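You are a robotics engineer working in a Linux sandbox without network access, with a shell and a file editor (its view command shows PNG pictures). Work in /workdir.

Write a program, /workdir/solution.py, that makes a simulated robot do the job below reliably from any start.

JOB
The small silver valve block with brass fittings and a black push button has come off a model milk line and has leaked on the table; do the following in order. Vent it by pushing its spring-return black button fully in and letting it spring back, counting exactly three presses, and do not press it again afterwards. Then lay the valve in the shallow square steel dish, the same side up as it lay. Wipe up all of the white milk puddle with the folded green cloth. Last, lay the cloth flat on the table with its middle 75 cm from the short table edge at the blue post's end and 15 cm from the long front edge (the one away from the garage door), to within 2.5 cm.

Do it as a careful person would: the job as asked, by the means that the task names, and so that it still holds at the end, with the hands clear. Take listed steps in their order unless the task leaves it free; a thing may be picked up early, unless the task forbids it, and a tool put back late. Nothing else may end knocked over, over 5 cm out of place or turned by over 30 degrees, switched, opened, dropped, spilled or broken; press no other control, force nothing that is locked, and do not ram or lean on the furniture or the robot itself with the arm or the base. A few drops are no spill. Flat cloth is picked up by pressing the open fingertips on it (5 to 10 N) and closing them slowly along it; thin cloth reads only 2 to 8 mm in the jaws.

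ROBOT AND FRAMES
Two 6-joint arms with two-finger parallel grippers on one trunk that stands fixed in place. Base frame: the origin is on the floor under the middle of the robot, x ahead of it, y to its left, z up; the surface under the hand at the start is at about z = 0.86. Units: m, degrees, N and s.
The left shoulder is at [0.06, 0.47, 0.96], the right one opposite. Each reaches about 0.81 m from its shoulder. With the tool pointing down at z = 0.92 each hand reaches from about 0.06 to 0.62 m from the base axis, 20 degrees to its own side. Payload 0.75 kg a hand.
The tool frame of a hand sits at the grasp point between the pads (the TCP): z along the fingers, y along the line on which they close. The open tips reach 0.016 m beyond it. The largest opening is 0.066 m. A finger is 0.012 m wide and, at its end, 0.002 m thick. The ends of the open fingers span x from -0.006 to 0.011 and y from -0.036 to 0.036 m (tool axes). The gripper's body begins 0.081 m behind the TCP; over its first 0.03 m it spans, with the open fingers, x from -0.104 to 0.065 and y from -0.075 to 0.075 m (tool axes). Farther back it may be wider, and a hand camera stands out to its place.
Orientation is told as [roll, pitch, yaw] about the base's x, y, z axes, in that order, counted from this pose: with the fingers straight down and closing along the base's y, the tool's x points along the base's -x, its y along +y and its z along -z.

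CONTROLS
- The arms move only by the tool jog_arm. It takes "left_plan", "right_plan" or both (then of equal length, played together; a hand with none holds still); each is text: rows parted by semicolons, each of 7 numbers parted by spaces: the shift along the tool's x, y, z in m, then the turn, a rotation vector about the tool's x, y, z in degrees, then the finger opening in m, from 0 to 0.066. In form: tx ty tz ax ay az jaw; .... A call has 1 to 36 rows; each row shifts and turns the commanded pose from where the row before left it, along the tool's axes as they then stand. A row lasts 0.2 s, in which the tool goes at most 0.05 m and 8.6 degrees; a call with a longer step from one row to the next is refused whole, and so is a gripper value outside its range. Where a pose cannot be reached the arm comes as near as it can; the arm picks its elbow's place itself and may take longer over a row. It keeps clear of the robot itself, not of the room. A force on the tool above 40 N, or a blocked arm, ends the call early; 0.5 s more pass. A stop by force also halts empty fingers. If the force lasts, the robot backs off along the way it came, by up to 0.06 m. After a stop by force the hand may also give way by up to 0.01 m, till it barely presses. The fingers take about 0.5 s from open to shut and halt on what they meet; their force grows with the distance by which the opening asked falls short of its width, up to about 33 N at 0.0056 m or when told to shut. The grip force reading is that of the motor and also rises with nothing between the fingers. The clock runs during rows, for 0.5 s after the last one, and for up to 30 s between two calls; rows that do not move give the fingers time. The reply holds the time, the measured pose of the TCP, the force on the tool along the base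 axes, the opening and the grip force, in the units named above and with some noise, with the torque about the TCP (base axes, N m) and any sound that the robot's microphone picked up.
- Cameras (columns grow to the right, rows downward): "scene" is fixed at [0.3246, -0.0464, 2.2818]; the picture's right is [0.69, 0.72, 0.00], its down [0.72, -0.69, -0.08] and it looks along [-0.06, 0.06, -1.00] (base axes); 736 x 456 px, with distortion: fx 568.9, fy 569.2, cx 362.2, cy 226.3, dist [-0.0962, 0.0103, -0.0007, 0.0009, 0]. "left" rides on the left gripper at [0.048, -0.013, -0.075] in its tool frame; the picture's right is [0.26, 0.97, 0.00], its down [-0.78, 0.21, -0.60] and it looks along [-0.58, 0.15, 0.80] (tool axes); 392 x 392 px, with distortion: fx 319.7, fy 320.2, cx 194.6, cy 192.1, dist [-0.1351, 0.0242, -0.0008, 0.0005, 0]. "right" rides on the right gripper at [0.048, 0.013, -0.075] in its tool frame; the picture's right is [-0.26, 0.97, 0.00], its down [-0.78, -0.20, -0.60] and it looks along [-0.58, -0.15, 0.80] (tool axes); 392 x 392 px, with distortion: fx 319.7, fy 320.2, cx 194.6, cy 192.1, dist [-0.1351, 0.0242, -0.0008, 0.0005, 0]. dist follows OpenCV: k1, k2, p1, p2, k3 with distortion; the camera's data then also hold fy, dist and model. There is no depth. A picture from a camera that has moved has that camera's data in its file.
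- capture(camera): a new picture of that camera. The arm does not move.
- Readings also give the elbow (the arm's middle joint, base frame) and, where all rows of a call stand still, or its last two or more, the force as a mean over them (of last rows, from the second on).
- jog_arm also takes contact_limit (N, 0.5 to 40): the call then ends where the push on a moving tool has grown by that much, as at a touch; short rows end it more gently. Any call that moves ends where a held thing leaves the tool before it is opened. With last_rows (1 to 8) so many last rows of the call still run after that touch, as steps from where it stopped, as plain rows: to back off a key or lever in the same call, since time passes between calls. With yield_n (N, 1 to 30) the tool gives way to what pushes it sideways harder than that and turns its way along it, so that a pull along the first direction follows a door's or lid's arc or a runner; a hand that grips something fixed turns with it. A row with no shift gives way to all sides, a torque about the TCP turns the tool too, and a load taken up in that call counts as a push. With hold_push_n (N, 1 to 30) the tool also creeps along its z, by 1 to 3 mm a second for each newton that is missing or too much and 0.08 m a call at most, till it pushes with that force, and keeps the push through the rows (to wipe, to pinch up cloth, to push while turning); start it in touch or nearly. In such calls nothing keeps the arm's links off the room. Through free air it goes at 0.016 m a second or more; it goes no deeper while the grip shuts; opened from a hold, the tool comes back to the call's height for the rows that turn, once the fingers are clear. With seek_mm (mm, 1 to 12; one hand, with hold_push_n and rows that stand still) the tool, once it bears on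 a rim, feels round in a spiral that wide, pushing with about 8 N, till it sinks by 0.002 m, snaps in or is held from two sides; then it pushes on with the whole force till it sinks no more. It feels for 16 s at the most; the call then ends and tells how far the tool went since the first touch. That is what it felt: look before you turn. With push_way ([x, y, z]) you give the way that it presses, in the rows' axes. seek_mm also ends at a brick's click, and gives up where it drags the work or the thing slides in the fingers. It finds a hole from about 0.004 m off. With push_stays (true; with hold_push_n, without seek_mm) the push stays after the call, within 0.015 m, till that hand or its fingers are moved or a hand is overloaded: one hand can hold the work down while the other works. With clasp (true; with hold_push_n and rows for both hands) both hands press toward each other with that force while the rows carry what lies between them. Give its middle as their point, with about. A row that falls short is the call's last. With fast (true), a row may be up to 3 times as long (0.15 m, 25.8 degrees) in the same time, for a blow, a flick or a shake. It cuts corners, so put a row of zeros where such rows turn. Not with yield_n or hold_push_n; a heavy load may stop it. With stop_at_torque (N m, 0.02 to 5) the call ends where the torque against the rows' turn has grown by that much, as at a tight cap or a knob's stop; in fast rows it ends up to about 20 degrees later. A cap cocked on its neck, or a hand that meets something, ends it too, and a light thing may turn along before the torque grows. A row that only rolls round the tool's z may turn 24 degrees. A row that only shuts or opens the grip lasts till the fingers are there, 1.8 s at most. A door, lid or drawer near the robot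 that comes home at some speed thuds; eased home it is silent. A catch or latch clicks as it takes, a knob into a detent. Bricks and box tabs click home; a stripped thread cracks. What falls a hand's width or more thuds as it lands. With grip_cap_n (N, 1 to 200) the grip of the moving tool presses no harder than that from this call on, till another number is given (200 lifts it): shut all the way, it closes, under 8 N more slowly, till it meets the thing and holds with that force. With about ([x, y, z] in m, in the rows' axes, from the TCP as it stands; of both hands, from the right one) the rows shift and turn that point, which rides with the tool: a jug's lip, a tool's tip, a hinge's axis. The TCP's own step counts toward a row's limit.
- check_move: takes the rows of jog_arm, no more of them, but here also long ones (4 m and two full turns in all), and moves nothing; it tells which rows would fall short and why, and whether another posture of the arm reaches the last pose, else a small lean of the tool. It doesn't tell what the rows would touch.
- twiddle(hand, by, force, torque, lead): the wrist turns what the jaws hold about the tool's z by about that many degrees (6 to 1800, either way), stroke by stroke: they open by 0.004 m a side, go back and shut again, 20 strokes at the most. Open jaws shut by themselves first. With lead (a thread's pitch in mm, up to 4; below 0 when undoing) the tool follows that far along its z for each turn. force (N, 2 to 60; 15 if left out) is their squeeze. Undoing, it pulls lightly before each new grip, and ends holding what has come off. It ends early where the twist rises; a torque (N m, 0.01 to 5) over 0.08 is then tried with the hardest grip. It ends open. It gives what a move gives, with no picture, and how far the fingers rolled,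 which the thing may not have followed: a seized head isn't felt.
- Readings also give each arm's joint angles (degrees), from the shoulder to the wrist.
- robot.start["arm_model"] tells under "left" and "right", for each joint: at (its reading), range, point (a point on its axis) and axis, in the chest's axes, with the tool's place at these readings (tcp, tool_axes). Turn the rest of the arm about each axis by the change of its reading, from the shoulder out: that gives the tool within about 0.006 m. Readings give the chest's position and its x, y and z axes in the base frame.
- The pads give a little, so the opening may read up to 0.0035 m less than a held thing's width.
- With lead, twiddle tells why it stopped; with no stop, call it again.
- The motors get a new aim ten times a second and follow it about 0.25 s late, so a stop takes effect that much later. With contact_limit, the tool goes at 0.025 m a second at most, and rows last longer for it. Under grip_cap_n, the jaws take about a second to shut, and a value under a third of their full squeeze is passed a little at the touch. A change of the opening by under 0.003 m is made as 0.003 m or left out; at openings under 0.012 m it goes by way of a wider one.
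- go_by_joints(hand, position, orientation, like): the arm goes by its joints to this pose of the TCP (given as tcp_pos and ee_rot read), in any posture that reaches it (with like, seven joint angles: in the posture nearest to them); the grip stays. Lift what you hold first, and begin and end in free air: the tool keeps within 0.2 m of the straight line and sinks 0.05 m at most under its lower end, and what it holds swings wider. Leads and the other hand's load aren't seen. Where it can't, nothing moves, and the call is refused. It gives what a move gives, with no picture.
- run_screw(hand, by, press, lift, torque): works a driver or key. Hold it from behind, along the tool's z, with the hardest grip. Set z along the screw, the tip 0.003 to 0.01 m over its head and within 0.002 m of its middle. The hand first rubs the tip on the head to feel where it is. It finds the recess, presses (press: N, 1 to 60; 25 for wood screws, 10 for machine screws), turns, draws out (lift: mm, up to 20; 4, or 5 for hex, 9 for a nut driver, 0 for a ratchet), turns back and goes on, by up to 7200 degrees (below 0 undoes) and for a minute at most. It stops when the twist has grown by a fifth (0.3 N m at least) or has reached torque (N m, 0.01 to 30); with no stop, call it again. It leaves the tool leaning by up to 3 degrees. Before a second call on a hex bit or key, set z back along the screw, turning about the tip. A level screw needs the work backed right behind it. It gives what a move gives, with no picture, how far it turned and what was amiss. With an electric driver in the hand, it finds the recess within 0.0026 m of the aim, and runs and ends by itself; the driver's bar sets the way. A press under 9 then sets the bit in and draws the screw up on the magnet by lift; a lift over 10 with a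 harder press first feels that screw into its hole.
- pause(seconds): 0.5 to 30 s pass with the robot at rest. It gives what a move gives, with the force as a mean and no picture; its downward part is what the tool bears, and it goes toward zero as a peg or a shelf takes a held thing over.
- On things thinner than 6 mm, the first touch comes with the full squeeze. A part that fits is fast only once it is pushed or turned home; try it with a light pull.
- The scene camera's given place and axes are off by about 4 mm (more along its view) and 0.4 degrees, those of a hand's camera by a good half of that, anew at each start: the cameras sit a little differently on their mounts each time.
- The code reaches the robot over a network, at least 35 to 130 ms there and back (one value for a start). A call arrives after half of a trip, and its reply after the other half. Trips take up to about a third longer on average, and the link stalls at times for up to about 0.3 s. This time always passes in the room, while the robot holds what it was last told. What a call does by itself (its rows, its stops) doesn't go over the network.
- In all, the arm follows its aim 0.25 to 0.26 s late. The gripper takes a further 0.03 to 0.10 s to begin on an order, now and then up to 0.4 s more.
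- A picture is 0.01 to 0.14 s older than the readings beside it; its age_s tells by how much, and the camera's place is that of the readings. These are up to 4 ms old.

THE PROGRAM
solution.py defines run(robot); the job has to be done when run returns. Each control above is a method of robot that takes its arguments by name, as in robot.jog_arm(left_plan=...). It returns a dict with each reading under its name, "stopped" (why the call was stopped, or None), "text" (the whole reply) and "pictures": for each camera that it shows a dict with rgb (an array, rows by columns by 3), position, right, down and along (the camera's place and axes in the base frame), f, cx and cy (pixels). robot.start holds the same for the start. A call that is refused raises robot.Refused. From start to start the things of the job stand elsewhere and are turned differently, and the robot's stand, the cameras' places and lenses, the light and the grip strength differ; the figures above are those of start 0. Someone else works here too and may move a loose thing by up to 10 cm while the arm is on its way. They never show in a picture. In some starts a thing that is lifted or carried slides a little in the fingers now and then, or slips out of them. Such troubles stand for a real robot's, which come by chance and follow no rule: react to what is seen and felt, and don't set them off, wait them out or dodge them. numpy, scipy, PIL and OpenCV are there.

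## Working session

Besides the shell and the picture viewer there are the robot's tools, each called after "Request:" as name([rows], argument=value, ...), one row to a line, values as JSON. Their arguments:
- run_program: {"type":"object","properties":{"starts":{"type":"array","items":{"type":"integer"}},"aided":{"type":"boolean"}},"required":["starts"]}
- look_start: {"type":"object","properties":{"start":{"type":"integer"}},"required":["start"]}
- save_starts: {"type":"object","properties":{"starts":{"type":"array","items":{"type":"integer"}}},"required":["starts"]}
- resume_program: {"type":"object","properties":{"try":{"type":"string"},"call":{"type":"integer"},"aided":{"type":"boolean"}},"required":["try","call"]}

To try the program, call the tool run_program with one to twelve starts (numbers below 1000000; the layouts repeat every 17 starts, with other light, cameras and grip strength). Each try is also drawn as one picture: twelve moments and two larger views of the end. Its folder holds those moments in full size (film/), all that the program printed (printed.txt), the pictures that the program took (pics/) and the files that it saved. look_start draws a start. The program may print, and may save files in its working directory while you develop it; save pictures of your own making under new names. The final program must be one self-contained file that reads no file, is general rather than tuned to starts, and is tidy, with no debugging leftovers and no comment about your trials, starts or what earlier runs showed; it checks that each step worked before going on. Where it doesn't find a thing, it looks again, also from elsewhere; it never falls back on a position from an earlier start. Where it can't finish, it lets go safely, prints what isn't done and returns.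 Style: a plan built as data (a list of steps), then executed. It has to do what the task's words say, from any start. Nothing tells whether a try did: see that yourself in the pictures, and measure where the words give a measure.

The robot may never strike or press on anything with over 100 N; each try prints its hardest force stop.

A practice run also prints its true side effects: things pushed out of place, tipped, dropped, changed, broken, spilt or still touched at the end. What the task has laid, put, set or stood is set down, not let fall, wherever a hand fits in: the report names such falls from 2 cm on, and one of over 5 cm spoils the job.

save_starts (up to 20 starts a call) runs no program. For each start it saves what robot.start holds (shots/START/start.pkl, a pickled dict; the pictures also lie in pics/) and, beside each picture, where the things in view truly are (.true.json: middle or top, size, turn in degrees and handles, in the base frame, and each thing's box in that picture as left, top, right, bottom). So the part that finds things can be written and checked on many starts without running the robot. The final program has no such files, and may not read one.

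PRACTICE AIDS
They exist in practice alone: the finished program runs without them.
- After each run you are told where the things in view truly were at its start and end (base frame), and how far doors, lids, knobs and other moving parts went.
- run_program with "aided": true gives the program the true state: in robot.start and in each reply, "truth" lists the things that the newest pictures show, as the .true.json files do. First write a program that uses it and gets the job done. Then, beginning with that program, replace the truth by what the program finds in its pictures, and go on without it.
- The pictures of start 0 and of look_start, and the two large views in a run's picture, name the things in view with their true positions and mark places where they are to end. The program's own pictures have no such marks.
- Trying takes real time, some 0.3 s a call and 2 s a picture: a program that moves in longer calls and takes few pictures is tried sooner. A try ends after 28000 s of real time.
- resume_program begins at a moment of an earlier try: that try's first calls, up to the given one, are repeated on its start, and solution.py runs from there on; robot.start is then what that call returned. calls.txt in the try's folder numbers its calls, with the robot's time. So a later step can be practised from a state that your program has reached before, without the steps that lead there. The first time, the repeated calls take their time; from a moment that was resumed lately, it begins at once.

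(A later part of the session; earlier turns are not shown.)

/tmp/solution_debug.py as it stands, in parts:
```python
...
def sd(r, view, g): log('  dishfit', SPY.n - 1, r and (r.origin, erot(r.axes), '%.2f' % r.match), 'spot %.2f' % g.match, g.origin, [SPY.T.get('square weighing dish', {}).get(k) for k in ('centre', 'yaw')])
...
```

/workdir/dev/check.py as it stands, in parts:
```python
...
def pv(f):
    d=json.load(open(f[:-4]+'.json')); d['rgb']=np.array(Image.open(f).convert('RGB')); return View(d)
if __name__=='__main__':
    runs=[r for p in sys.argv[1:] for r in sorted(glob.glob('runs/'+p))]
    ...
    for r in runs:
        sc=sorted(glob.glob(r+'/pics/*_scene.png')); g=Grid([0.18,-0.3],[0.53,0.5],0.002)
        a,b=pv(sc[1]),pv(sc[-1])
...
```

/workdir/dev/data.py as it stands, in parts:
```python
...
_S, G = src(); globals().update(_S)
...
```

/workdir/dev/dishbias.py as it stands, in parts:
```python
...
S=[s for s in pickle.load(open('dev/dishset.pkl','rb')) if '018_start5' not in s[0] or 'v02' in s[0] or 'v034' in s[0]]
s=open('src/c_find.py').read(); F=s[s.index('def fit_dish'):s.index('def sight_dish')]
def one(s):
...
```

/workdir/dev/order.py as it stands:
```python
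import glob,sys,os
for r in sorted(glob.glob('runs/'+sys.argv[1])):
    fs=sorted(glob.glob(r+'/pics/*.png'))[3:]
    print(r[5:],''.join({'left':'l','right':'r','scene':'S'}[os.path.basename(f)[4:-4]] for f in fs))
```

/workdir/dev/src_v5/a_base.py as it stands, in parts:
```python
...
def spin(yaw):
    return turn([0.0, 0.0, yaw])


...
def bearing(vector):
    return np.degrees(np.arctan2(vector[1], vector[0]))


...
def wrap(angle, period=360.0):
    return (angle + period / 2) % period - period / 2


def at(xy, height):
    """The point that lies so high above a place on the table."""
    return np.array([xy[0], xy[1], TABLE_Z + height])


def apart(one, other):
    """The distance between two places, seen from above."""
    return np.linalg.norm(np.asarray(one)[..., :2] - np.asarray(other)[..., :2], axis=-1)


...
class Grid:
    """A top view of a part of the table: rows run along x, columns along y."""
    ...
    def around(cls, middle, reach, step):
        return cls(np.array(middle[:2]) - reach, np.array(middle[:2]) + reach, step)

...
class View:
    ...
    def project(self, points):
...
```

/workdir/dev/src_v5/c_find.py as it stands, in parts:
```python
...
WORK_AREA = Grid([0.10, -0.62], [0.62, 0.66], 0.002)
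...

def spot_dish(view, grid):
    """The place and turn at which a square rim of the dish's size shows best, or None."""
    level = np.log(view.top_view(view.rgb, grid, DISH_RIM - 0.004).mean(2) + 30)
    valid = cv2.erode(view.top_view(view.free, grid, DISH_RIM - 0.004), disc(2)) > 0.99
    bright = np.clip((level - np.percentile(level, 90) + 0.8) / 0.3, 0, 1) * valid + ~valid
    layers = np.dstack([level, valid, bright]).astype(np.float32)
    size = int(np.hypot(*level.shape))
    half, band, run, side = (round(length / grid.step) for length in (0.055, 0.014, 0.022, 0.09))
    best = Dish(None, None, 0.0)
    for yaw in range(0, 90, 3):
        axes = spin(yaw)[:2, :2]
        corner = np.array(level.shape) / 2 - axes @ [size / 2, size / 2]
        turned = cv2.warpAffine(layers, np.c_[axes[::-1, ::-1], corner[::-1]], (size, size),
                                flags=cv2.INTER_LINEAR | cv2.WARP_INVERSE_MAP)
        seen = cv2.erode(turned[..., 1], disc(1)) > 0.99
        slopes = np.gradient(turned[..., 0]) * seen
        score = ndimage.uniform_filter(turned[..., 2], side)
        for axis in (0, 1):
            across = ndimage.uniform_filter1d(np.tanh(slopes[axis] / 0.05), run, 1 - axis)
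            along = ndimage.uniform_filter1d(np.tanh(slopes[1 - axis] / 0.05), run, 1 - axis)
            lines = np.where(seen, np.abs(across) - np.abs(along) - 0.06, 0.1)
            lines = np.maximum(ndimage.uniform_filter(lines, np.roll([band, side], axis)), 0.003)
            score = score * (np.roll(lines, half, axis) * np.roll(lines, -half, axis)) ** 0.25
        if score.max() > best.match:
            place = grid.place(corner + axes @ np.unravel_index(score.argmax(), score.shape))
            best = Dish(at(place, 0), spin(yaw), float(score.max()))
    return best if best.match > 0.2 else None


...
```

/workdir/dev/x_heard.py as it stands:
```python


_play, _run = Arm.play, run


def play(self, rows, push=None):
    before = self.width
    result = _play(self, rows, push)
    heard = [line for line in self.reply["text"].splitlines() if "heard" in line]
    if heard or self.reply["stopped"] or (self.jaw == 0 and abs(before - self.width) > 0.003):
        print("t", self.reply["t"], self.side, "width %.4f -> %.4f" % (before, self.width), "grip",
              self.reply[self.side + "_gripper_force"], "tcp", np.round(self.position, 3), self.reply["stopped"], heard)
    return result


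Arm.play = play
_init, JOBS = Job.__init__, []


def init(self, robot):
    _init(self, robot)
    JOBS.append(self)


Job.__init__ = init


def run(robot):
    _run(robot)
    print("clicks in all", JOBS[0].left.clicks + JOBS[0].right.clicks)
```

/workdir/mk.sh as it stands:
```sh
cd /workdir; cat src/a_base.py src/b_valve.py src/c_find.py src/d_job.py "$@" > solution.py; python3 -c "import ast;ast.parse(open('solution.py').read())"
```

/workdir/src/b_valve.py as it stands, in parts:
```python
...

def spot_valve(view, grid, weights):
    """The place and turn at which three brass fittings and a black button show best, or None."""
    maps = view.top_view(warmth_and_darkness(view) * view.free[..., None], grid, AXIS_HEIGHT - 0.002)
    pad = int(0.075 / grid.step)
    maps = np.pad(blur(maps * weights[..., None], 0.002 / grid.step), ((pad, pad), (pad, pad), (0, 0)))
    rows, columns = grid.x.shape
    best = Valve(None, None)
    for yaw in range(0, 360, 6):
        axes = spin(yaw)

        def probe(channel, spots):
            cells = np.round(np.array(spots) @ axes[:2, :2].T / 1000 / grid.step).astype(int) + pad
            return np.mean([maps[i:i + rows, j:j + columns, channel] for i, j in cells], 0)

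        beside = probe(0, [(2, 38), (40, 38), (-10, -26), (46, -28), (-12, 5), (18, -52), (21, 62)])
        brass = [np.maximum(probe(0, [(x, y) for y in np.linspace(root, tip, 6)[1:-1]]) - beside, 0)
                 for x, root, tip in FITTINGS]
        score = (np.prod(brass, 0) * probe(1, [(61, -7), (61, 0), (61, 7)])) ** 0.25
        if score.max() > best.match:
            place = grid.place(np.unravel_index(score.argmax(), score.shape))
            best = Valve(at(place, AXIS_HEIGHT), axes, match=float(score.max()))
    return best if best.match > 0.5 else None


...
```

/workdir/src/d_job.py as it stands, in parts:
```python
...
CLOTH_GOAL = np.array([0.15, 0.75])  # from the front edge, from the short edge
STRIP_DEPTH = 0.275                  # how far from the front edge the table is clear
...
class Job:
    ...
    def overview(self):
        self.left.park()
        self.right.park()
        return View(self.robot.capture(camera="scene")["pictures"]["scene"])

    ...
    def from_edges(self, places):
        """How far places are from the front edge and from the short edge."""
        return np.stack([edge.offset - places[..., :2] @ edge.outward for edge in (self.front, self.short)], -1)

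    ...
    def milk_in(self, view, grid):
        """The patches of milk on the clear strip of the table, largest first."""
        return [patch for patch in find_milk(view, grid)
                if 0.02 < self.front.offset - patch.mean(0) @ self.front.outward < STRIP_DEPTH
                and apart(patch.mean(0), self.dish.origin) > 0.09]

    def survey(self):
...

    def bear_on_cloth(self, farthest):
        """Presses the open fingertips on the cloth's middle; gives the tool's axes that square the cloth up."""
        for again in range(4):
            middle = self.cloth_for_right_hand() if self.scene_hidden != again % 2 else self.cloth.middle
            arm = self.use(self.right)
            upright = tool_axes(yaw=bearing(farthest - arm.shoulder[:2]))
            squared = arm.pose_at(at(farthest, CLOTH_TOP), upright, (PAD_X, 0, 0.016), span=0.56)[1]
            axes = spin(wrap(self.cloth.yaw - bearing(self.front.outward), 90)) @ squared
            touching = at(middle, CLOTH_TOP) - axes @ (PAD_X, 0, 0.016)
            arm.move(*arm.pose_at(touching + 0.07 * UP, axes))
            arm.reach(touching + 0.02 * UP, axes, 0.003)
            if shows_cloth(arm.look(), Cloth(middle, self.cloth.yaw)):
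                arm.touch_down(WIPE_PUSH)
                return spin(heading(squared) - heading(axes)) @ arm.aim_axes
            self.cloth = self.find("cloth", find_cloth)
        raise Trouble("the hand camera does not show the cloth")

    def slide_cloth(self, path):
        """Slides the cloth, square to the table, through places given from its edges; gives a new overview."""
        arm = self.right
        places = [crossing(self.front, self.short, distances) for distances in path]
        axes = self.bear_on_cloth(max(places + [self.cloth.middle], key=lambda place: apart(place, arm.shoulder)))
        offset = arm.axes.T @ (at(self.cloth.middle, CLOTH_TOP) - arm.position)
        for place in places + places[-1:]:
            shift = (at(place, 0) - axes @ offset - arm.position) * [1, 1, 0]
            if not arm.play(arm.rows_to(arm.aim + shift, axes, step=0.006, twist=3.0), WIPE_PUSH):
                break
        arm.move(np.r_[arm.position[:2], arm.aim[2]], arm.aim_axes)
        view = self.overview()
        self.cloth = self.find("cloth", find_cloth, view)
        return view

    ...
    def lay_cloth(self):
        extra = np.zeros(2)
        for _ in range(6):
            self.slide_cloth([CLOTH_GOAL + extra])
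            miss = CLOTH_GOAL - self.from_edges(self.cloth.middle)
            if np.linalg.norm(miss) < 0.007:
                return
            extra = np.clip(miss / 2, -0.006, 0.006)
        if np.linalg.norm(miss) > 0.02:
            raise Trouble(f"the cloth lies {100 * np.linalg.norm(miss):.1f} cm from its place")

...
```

```bash
cd /workdir && cat > dev/margin.py <<'E'
import sys,os; sys.path.insert(0,'dev'); os.environ['OMP_NUM_THREADS']='1'
from check import *
import inspect,re
from multiprocessing import Pool
cv2.setNumThreads(1)
txt=open('src/b_valve.py').read()+open('src/c_find.py').read()
def raw(name,a,b):
    s=re.search(r'def %s\(.*?\n\n\n'%name,txt,re.S).group(0).replace(name,name+'_raw').replace(a,b); exec(s,G); return G[name+'_raw']
sv=raw('spot_valve','best if best.match > 0.5 else None','best'); sd=raw('spot_dish','best if best.match > 0.2 else None','best')
class Hand(Exception): pass
def ring(c,r,h): return np.array([at(c[:2]+r*np.array([np.cos(a),np.sin(a)]),h) for a in np.linspace(0,6.28,16)])
def one(f):
    view=pv(f)
    j=Job.__new__(Job); j.left=j.right=j.front=j.short=j.landmark=None; j.overview=lambda: view
    def la(*a): raise Hand()
    j.look_from_above=la
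    try: j.survey()
    except Hand: return f[5:18],'hand'
    P=np.dstack([WORK_AREA.x,WORK_AREA.y]); inside=j.from_edges(P)
    w=np.where((inside.min(2) > 0) & (inside[..., 0] < STRIP_DEPTH + 0.05), 1, 0.5); away=apart(P,j.valve.middle)>0.07
    old=sv(view,WORK_AREA,1.0*away); new=sv(view,WORK_AREA,w*away)
    v=pv(f); m=np.zeros(v.free.shape,np.uint8); cv2.fillConvexPoly(m,v.project(ring(j.dish.origin,0.09,0.005)).astype(np.int32),1)
    v.rgb=cv2.inpaint(v.rgb.astype(np.uint8),m,5,cv2.INPAINT_TELEA).astype(np.float32)
    d=sd(v,WORK_AREA)
    ps=[len(p) for p in j.milk_in(view,Grid.around(j.valve.middle,0.35,0.002))]
    return f[5:18],'valve %.2f false old %.2f new %.2f | dish %.2f false %.2f at %s | edges %.2f %.2f | milk %s'%(j.valve.match,old.match,new.match,j.dish.match,d.match,j.from_edges(d.origin).round(2),j.front.length,j.short.length,ps[:3])
if __name__=='__main__':
    fs={}
    for r in sorted(glob.glob('runs/*')):
        sc=sorted(glob.glob(r+'/pics/*_scene.png')); n=int(r.split('start')[1])
        if len(sc)>1 and n>=102 and n not in fs: fs[n]=sc[1]
    for x in Pool(2).imap(one,list(fs.values())+['runs/060_start163/pics/100_scene.png']): print(*x,flush=True)
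E
time python3 dev/margin.py
```

```text
020_start102/ valve 0.90 false old 0.21 new 0.11 | dish 0.56 false 0.12 at [0.35 1.17] | edges 1.00 0.35 | milk [1311]
020_start103/ valve 0.93 false old 0.38 new 0.19 | dish 0.58 false 0.15 at [0.37 0.92] | edges 0.79 0.28 | milk [1298, 5]
020_start104/ valve 0.91 false old 0.30 new 0.15 | dish 0.60 false 0.11 at [0.39 0.96] | edges 0.88 0.33 | milk [1361]
020_start105/ hand
020_start106/ valve 0.75 false old 0.16 new 0.08 | dish 0.49 false 0.12 at [0.35 0.8 ] | edges 0.94 0.35 | milk [1359]
020_start107/ valve 0.83 false old 0.42 new 0.21 | dish 0.62 false 0.12 at [0.21 0.61] | edges 0.62 0.31 | milk [1222, 10, 5]
020_start108/ valve 0.91 false old 0.17 new 0.11 | dish 0.58 false 0.11 at [ 0.08 -0.05] | edges 0.44 0.36 | milk [1367, 5]
020_start109/ valve 0.85 false old 0.33 new 0.17 | dish 0.62 false 0.15 at [0.37 0.13] | edges 0.86 0.35 | milk [1332]
020_start110/ valve 0.83 false old 0.10 new 0.09 | dish 0.68 false 0.13 at [ 0.33 -0.04] | edges 0.49 0.34 | milk [1295]
021_start111/ valve 0.94 false old 0.18 new 0.13 | dish 0.61 false 0.12 at [0.36 0.92] | edges 0.95 0.34 | milk [1338]
021_start112/ valve 0.92 false old 0.11 new 0.09 | dish 0.66 false 0.12 at [0.33 1.22] | edges 0.55 0.34 | milk [1312]
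021_start113/ valve 0.85 false old 0.14 new 0.10 | dish 0.62 false 0.11 at [0.33 0.51] | edges 0.66 0.10 | milk [1281]
021_start114/ valve 0.91 false old 0.30 new 0.15 | dish 0.63 false 0.12 at [-0.05  0.03] | edges 1.02 0.33 | milk [1355]
021_start115/ valve 0.91 false old 0.23 new 0.14 | dish 0.67 false 0.10 at [0.28 0.01] | edges 0.51 0.18 | milk [1319]
021_start116/ valve 0.91 false old 0.41 new 0.20 | dish 0.71 false 0.15 at [0.38 0.13] | edges 0.70 0.27 | milk [1299, 12, 5]
021_start117/ valve 0.92 false old 0.46 new 0.23 | dish 0.64 false 0.12 at [0.39 0.95] | edges 0.74 0.11 | milk [1333]
021_start118/ valve 0.88 false old 0.18 new 0.13 | dish 0.70 false 0.12 at [ 0.08 -0.04] | edges 0.57 0.14 | milk [1319]
029_start119/ valve 0.93 false old 0.39 new 0.19 | dish 0.65 false 0.11 at [-0.05  0.03] | edges 0.90 0.36 | milk [1262]
029_start120/ valve 0.92 false old 0.26 new 0.13 | dish 0.58 false 0.11 at [0.35 1.11] | edges 0.59 0.35 | milk [1352]
029_start121/ valve 0.92 false old 0.28 new 0.14 | dish 0.60 false 0.11 at [-0.05 -0.01] | edges 0.71 0.33 | milk [1384]
029_start122/ hand
029_start123/ valve 0.82 false old 0.33 new 0.16 | dish 0.64 false 0.12 at [ 0.37 -0.05] | edges 0.66 0.32 | milk [1329]
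029_start124/ valve 0.90 false old 0.13 new 0.10 | dish 0.60 false 0.14 at [0.22 0.61] | edges 0.62 0.36 | milk [1318]
029_start125/ valve 0.90 false old 0.12 new 0.08 | dish 0.63 false 0.13 at [ 0.32 -0.04] | edges 0.41 0.34 | milk [1341]
029_start126/ valve 0.88 false old 0.38 new 0.19 | dish 0.62 false 0.14 at [0.38 0.13] | edges 0.88 0.34 | milk [1316]
029_start127/ valve 0.88 false old 0.12 new 0.07 | dish 0.61 false 0.13 at [ 0.18 -0.04] | edges 0.51 0.26 | milk [1251]
029_start128/ valve 0.93 false old 0.20 new 0.16 | dish 0.59 false 0.13 at [0.36 0.92] | edges 0.88 0.34 | milk [1380]
029_start129/ hand
029_start130/ valve 0.88 false old 0.19 new 0.12 | dish 0.64 false 0.11 at [-0.06  0.03] | edges 0.43 0.23 | milk [1175]
051_start131/ valve 0.90 false old 0.37 new 0.18 | dish 0.57 false 0.15 at [0.37 0.13] | edges 0.77 0.34 | milk [1355, 8]
051_start132/ valve 0.92 false old 0.14 new 0.09 | dish 0.66 false 0.13 at [0.33 1.1 ] | edges 0.52 0.33 | milk [1295]
051_start133/ hand
051_start134/ valve 0.88 false old 0.32 new 0.16 | dish 0.60 false 0.13 at [ 0.09 -0.04] | edges 0.80 0.35 | milk [1319]
051_start135/ valve 0.91 false old 0.26 new 0.17 | dish 0.64 false 0.12 at [ 0.1  -0.05] | edges 0.54 0.18 | milk [1233]
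051_start136/ valve 0.94 false old 0.38 new 0.19 | dish 0.60 false 0.18 at [0.38 1.26] | edges 0.68 0.27 | milk [1199]
051_start137/ valve 0.92 false old 0.37 new 0.19 | dish 0.60 false 0.14 at [0.38 0.13] | edges 0.74 0.33 | milk [1303, 5]
051_start138/ valve 0.80 false old 0.36 new 0.18 | dish 0.62 false 0.15 at [0.37 0.13] | edges 0.50 0.23 | milk [1293, 5]
051_start139/ valve 0.81 false old 0.36 new 0.18 | dish 0.68 false 0.15 at [0.37 0.13] | edges 0.62 0.24 | milk [1212, 8, 5]
051_start140/ valve 0.87 false old 0.35 new 0.17 | dish 0.56 false 0.14 at [ 0.26 -0.05] | edges 0.79 0.33 | milk [1336]
051_start141/ valve 0.91 false old 0.14 new 0.12 | dish 0.60 false 0.12 at [0.34 1.17] | edges 0.70 0.34 | milk [1262]
051_start142/ hand
052_start143/ hand
052_start144/ valve 0.88 false old 0.19 new 0.13 | dish 0.62 false 0.13 at [ 0.15 -0.05] | edges 0.61 0.20 | milk [1272]
052_start145/ valve 0.92 false old 0.20 new 0.10 | dish 0.57 false 0.11 at [0.38 1.07] | edges 0.98 0.35 | milk [1372, 5]
052_start146/ valve 0.93 false old 0.12 new 0.07 | dish 0.60 false 0.11 at [0.32 1.18] | edges 0.65 0.35 | milk [1327]
052_start147/ valve 0.87 false old 0.16 new 0.08 | dish 0.58 false 0.11 at [0.32 1.18] | edges 0.45 0.34 | milk [1294]
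052_start148/ valve 0.91 false old 0.28 new 0.14 | dish 0.59 false 0.13 at [0.34 1.21] | edges 0.83 0.34 | milk [1347]
052_start149/ valve 0.91 false old 0.22 new 0.11 | dish 0.60 false 0.10 at [-0.1   0.02] | edges 0.69 0.35 | milk [1401]
052_start150/ valve 0.89 false old 0.33 new 0.16 | dish 0.68 false 0.13 at [0.36 0.49] | edges 0.73 0.23 | milk [1316]
052_start151/ valve 0.88 false old 0.38 new 0.19 | dish 0.56 false 0.13 at [0.38 0.12] | edges 0.66 0.19 | milk [1208]
052_start152/ valve 0.90 false old 0.15 new 0.09 | dish 0.64 false 0.12 at [ 0.3  -0.04] | edges 0.44 0.32 | milk [1283]
052_start153/ valve 0.95 false old 0.37 new 0.19 | dish 0.60 false 0.13 at [0.37 0.14] | edges 0.90 0.35 | milk [1240]
052_start154/ valve 0.96 false old 0.35 new 0.18 | dish 0.58 false 0.11 at [0.39 0.2 ] | edges 0.76 0.23 | milk [1327]
060_start155/ valve 0.92 false old 0.36 new 0.18 | dish 0.61 false 0.13 at [0.37 0.13] | edges 0.76 0.36 | milk [1320]
060_start156/ valve 0.87 false old 0.35 new 0.18 | dish 0.64 false 0.13 at [0.38 0.13] | edges 0.77 0.30 | milk [1176]
060_start157/ valve 0.87 false old 0.41 new 0.20 | dish 0.60 false 0.13 at [0.37 0.13] | edges 0.73 0.31 | milk [1310]
060_start158/ hand
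060_start159/ valve 0.87 false old 0.21 new 0.12 | dish 0.66 false 0.13 at [ 0.05 -0.04] | edges 0.57 0.08 | milk [1378]
060_start160/ hand
060_start161/ valve 0.84 false old 0.20 new 0.14 | dish 0.66 false 0.12 at [-0.   -0.05] | edges 0.56 0.35 | milk [1253]
060_start162/ valve 0.93 false old 0.37 new 0.19 | dish 0.68 false 0.11 at [0.36 0.13] | edges 0.62 0.31 | milk [1317]
060_start163/ valve 0.91 false old 0.88 new 0.44 | dish 0.69 false 0.12 at [0.18 0.89] | edges 0.74 0.29 | milk [1288]
060_start164/ valve 0.89 false old 0.09 new 0.05 | dish 0.59 false 0.13 at [-0.06  0.04] | edges 0.64 0.35 | milk [1284]
060_start165/ valve 0.93 false old 0.37 new 0.18 | dish 0.65 false 0.14 at [0.37 0.13] | edges 0.79 0.15 | milk [1321]
060_start166/ valve 0.92 false old 0.15 new 0.09 | dish 0.66 false 0.10 at [0.29 1.2 ] | edges 0.46 0.35 | milk [1303]
060_start163/ valve 0.86 false old 0.90 new 0.45 | dish 0.69 false 0.12 at [0.13 0.93] | edges 0.64 0.29 | milk [1201]
real	1m17.511s
user	2m25.919s
sys	0m6.132s
```

```bash
cd /workdir && sh mk.sh dev/x_heard.py && python3 - <<'E'
import glob
r='060_start165'
calls=[l.split() for l in open('runs/%s/calls.txt'%r)]
pics=iter([p.split('/')[-1][:-4] for p in sorted(glob.glob('runs/%s/pics/*.png'%r)) if not p.split('/')[-1].startswith('000')])
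t=0;out=''
for c in calls:
    d=float(c[1])-t;t=float(c[1])
    out+= (' [%s %s]\n'%(c[0],next(pics)) if c[3]=='capture' else ' %.1f'%d)+' '.join(c[4:])
print(out)
E
```

```text
 2.6 2.5 2.6 3.2 2.5 2.6 [7 010_scene]
 3.7 2.5 1.2 4.0 [12 017_left]
 2.1 1.4 [15 020_left]
 1.4 1.6 0.9 [19 025_left]
 1.3 1.1 1.4 [23 030_left]
 2.1 0.9 1.2 1.6 [28 036_left]
 1.4 6.2 1.0 [32 041_left]
 2.2 [34 043_left]
 1.6 1.6 0.9 [38 048_left]
 3.1 [40 050_left]
 2.1 1.6 2.3 1.6 1.0 1.0 0.9 1.0 1.0 1.0 0.9 1.0 1.0 1.0 2.8 1.8 1.5 1.4 1.2 6.3 1.0 [62 078_left]
 2.7 1.4 1.0 [66 083_left]
 1.9 1.0 1.2 1.8 1.0 [72 090_left]
 2.2 0.9 [75 093_left]
 1.5 1.5 1.0 1.0 [80 099_left]
 1.8 1.8 [83 103_left]
 2.2 1.5 1.2 1.6 [88 109_left]
 2.2 1.6 1.0 [92 113_left]
 1.4 1.6 1.0 [96 118_left]
 1.7 1.6 [99 121_left]
 2.1 1.6 1.2 5.9 1.0 1.0 [106 130_left]
 2.2 1.0 0.9 1.0 1.0 1.0 [113 138_left]
 1.7 1.6 0.9 [117 142_left]
 3.1 [119 144_left]
 2.1 1.5 5.8 1.6 1.5 [125 152_left]
 2.0 1.3 [128 155_left]
 1.5 1.0 1.0 0.9 1.0 1.0 1.0 1.0 2.8 1.9 1.3 2.2 1.2 1.8 [143 172_left]
 3.6 2.6 2.6 [147 177_scene]
 2.7 2.6 2.5 1.9 0.9 [153 183_right]
 2.2 2.2 5.7 1.4 1.0 1.7 1.6 3.2 2.6 2.6 [164 196_scene]
 2.7 2.5 3.2 1.6 1.4 [170 202_right]
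 2.2 2.2 2.1 7.0 4.0 4.0 6.7 1.8 1.0 1.8 1.5 3.2 2.6 2.6 [185 220_scene]
 2.7 2.6 3.2 1.5 1.0 [191 226_right]
 2.2 2.1 3.0 1.5 1.0 1.8 1.6 3.3 2.6 2.6 [202 238_scene]
```

Request:
run_program(starts=[163,165,162])

```text
start 163: the program ran to its end; ended at 336 s after 210 calls; force stops 0; side effects: none; picture: runs/061_start163/film.png
truly, at the start (base frame, m): black valve button middle [0.323, 0.152, 0.876], slid to -0.0 (shut 0.0, open 0.004); push-button air valve middle [0.289, 0.165, 0.874], turned 77.0 degrees; weigh dish top [0.392, 0.393, 0.864], turned -48.0 degrees; folded cleaning cloth middle [0.401, -0.241, 0.87], turned 90.0 degrees; table front strip top [0.375, -0.12, 0.86], turned -90.0 degrees; square weighing dish middle [0.392, 0.393, 0.866], turned -48.0 degrees; steel spur gear middle [0.575, -0.255, 0.874], turned -90.0 degrees; set-screw shaft collar middle [0.55, -0.33, 0.867], turned -90.0 degrees; scrubbing brush middle [0.665, -0.265, 0.877], turned -8.0 degrees; bearing inner ring middle [0.671, 0.313, 0.892], turned to 0.0 degrees (shut 0.0, open 360.0); black pillow block bearing middle [0.673, 0.313, 0.893], turned -90.0 degrees; push-type grease gun middle [0.672, -0.355, 0.879], turned 2.0 degrees; dark v-belt sheave middle [0.654, 0.452, 0.872], turned -90.0 degrees
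truly, at the end (base frame, m): black valve button middle [0.433, 0.396, 0.88], slid to -0.0 (shut 0.0, open 0.004); push-button air valve middle [0.398, 0.403, 0.878], turned 87.0 degrees; weigh dish top [0.392, 0.393, 0.864], turned -48.0 degrees; folded cleaning cloth middle [0.401, -0.082, 0.87], turned 90.0 degrees; table front strip top [0.375, -0.12, 0.86], turned -90.0 degrees
truly, parts that move: black valve button slides from 0 (shut) to 4 (open) mm: -0 at the start, -0 to 4 on the way, -0 at the end; bearing inner ring turns from 0 (shut) to 360 (open) degrees: 0 at the start, 0 to 0 on the way, 0 at the end; long puller jaw turns from -4 (shut) to 45 (open) degrees: -0 at the start, -0 to -0 on the way, -0 at the end; short puller jaw turns from -4 (shut) to 45 (open) degrees: -0 at the start, -0 to -0 on the way, -0 at the end; grease gun nozzle slides from 0 (shut) to 14 (open) mm: -0 at the start, -0 to -0 on the way, -0 at the end
Done: look over the table.
t 43.7 left width 0.0660 -> 0.0492 grip 33.1 tcp [0.304 0.172 0.882] None ['heard: click']
t 69.2 left width 0.0660 -> 0.0501 grip 33.5 tcp [0.3   0.171 0.883] None ['heard: click']
t 97.8 left width 0.0501 -> 0.0300 grip 32.3 tcp [0.255 0.143 0.882] None []
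t 150.0 left width 0.0657 -> 0.0507 grip 32.9 tcp [0.361 0.166 0.884] None ['heard: click']
Done: press the button three times.
t 173.8 left width 0.0495 -> 0.0300 grip 33.1 tcp [0.316 0.133 0.887] None []
Done: lay the valve in the dish.
Done: wipe up the milk.
Done: lay the cloth in its place.
Done: leave the button alone but for the three presses.
clicks in all 3

start 165: the program ran to its end; ended at 313 s after 182 calls; force stops 0; side effects: none; picture: runs/061_start165/film.png
truly, at the start (base frame, m): black valve button middle [0.261, 0.129, 0.876], slid to -0.0 (shut 0.0, open 0.004); push-button air valve middle [0.226, 0.136, 0.874], turned 88.0 degrees; weigh dish top [0.315, 0.311, 0.864], turned 26.0 degrees; folded cleaning cloth middle [0.326, -0.266, 0.87], turned 171.0 degrees; table front strip top [0.325, -0.12, 0.86], turned -90.0 degrees; square weighing dish middle [0.315, 0.311, 0.866], turned 26.0 degrees; steel spur gear middle [0.525, -0.255, 0.874], turned -90.0 degrees; set-screw shaft collar middle [0.5, -0.33, 0.867], turned -90.0 degrees; scrubbing brush middle [0.615, -0.265, 0.877], turned -8.0 degrees; push-type grease gun middle [0.621, -0.355, 0.879], turned 2.0 degrees; bearing inner ring middle [0.621, 0.313, 0.892], turned to 0.0 degrees (shut 0.0, open 360.0); tin with rust-guard oil middle [0.515, -0.445, 0.882], turned -90.0 degrees; black pillow block bearing middle [0.623, 0.313, 0.893], turned -90.0 degrees
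truly, at the end (base frame, m): black valve button middle [0.354, 0.298, 0.88], slid to -0.0 (shut 0.0, open 0.004); push-button air valve middle [0.322, 0.313, 0.878], turned 74.0 degrees; weigh dish top [0.315, 0.311, 0.864], turned 26.0 degrees; folded cleaning cloth middle [0.345, -0.08, 0.87], turned 179.0 degrees; table front strip top [0.325, -0.12, 0.86], turned -90.0 degrees
truly, parts that move: black valve button slides from 0 (shut) to 4 (open) mm: -0 at the start, -0 to 4 on the way, -0 at the end; bearing inner ring turns from 0 (shut) to 360 (open) degrees: 0 at the start, 0 to 0 on the way, 0 at the end; long puller jaw turns from -4 (shut) to 45 (open) degrees: -0 at the start, -0 to -0 on the way, -0 at the end; grease gun nozzle slides from 0 (shut) to 14 (open) mm: -0 at the start, -0 to -0 on the way, -0 at the end
Done: look over the table.
t 36.7 left width 0.0660 -> 0.0479 grip 30.0 tcp [0.24  0.149 0.881] None ['heard: click']
t 64.3 left width 0.0500 -> 0.0299 grip 31.8 tcp [0.204 0.108 0.879] None []
t 108.6 left width 0.0660 -> 0.0476 grip 28.7 tcp [0.308 0.137 0.879] None ['heard: click']
t 126.1 left width 0.0656 -> 0.0493 grip 33.2 tcp [0.303 0.136 0.879] None ['heard: click']
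Done: press the button three times.
t 152.2 left width 0.0500 -> 0.0299 grip 32.2 tcp [0.25  0.125 0.881] None []
Done: lay the valve in the dish.
Done: wipe up the milk.
Done: lay the cloth in its place.
Done: leave the button alone but for the three presses.
clicks in all 3

start 162: the program ran to its end; ended at 476 s after 266 calls; force stops 0; side effects: none; picture: runs/061_start162/film.png
truly, at the start (base frame, m): black valve button middle [0.306, -0.004, 0.876], slid to -0.0 (shut 0.0, open 0.004); push-button air valve middle [0.271, 0.004, 0.874], turned 85.0 degrees; weigh dish top [0.412, 0.341, 0.864], turned 73.0 degrees; folded cleaning cloth middle [0.322, -0.22, 0.87], turned 50.0 degrees; table front strip top [0.325, -0.17, 0.86], turned -90.0 degrees; square weighing dish middle [0.412, 0.341, 0.866], turned 73.0 degrees; steel spur gear middle [0.525, -0.305, 0.874], turned -90.0 degrees; set-screw shaft collar middle [0.5, -0.38, 0.867], turned -90.0 degrees; bearing inner ring middle [0.621, 0.263, 0.892], turned to 0.0 degrees (shut 0.0, open 360.0); black pillow block bearing middle [0.623, 0.263, 0.893], turned -90.0 degrees; scrubbing brush middle [0.615, -0.315, 0.877], turned -8.0 degrees; dark v-belt sheave middle [0.604, 0.402, 0.872], turned -90.0 degrees; push-type grease gun middle [0.622, -0.405, 0.879], turned 2.0 degrees; tin with rust-guard oil middle [0.515, -0.495, 0.882], turned -90.0 degrees; polished stepped shaft middle [0.672, 0.377, 0.873], turned -90.0 degrees
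truly, at the end (base frame, m): black valve button middle [0.437, 0.305, 0.88], slid to -0.0 (shut 0.0, open 0.004); push-button air valve middle [0.427, 0.339, 0.878], turned 25.0 degrees; weigh dish top [0.412, 0.341, 0.864], turned 73.0 degrees; folded cleaning cloth middle [0.347, -0.12, 0.87], turned 33.0 degrees; table front strip top [0.325, -0.17, 0.86], turned -90.0 degrees
truly, parts that move: black valve button slides from 0 (shut) to 4 (open) mm: -0 at the start, -0 to 4 on the way, -0 at the end; bearing inner ring turns from 0 (shut) to 360 (open) degrees: 0 at the start, 0 to 0 on the way, 0 at the end; long puller jaw turns from -4 (shut) to 45 (open) degrees: -0 at the start, -0 to -0 on the way, -0 at the end; short puller jaw turns from -4 (shut) to 45 (open) degrees: -0 at the start, -0 to -0 on the way, -0 at the end; puller forcing screw turns from 0 (shut) to 6912 (open) degrees: 1440 at the start, 1440 to 1440 on the way, 1440 at the end
Done: look over the table.
t 39.2 left width 0.0660 -> 0.0490 grip 30.8 tcp [0.283 0.012 0.884] None ['heard: click']
t 58.4 left width 0.0660 -> 0.0490 grip 31.5 tcp [0.279 0.01  0.883] None ['heard: click']
t 85.2 left width 0.0660 -> 0.0499 grip 31.4 tcp [0.274 0.006 0.887] None ['heard: click']
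Done: press the button three times.
t 113.4 left width 0.0499 -> 0.0301 grip 30.3 tcp [ 0.227 -0.02   0.885] None []
Done: lay the valve in the dish.
Done: wipe up the milk.
Done: lay the cloth in its place.
Done: leave the button alone but for the three presses.
clicks in all 3
```

```bash
cd /workdir && python3 - <<'E'
p='src/d_job.py'
s=open(p).read()
def rep(a,b):
    global s
    assert s.count(a)==1,a
    s=s.replace(a,b)
rep('''    def bear_on_cloth(self, farthest):
        """Presses the open fingertips on the cloth's middle; gives the tool's axes that square the cloth up."""
''','''    def bear_on_cloth(self, farthest, square_up):
        """Presses the open fingertips on the cloth's middle; gives the tool's axes to slide it with."""
''')
rep('''            axes = spin(wrap(self.cloth.yaw - bearing(self.front.outward), 90)) @ squared
''','''            axes = spin(wrap(self.cloth.yaw - bearing(self.front.outward), 90) if square_up else 0) @ squared
''')
rep('''    def slide_cloth(self, path):
        """Slides the cloth, square to the table, through places given from its edges; gives a new overview."""
''','''    def slide_cloth(self, path, square_up=True):
        """Slides the cloth through places given from the table's edges; gives a new overview."""
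''')
rep('''        axes = self.bear_on_cloth(max(places + [self.cloth.middle], key=lambda place: apart(place, arm.shoulder)))
''','''        farthest = max(places + [self.cloth.middle], key=lambda place: apart(place, arm.shoulder))
        axes = self.bear_on_cloth(farthest, square_up)
''')
rep('self.slide_cloth([CLOTH_GOAL + extra])','self.slide_cloth([CLOTH_GOAL + extra], square_up=False)')
open(p,'w').write(s)
E
sh mk.sh dev/x_heard.py; python3 dev/order.py '061_*'
```

```text
061_start162 SlllllllllllllllllllllSrSrrSrSrSrSrSrSrSrS
061_start163 SllllllllllllllllllllllllllllllllSrSrSrS
061_start165 SlllllllllllllllllllllllSrSrSrS
```

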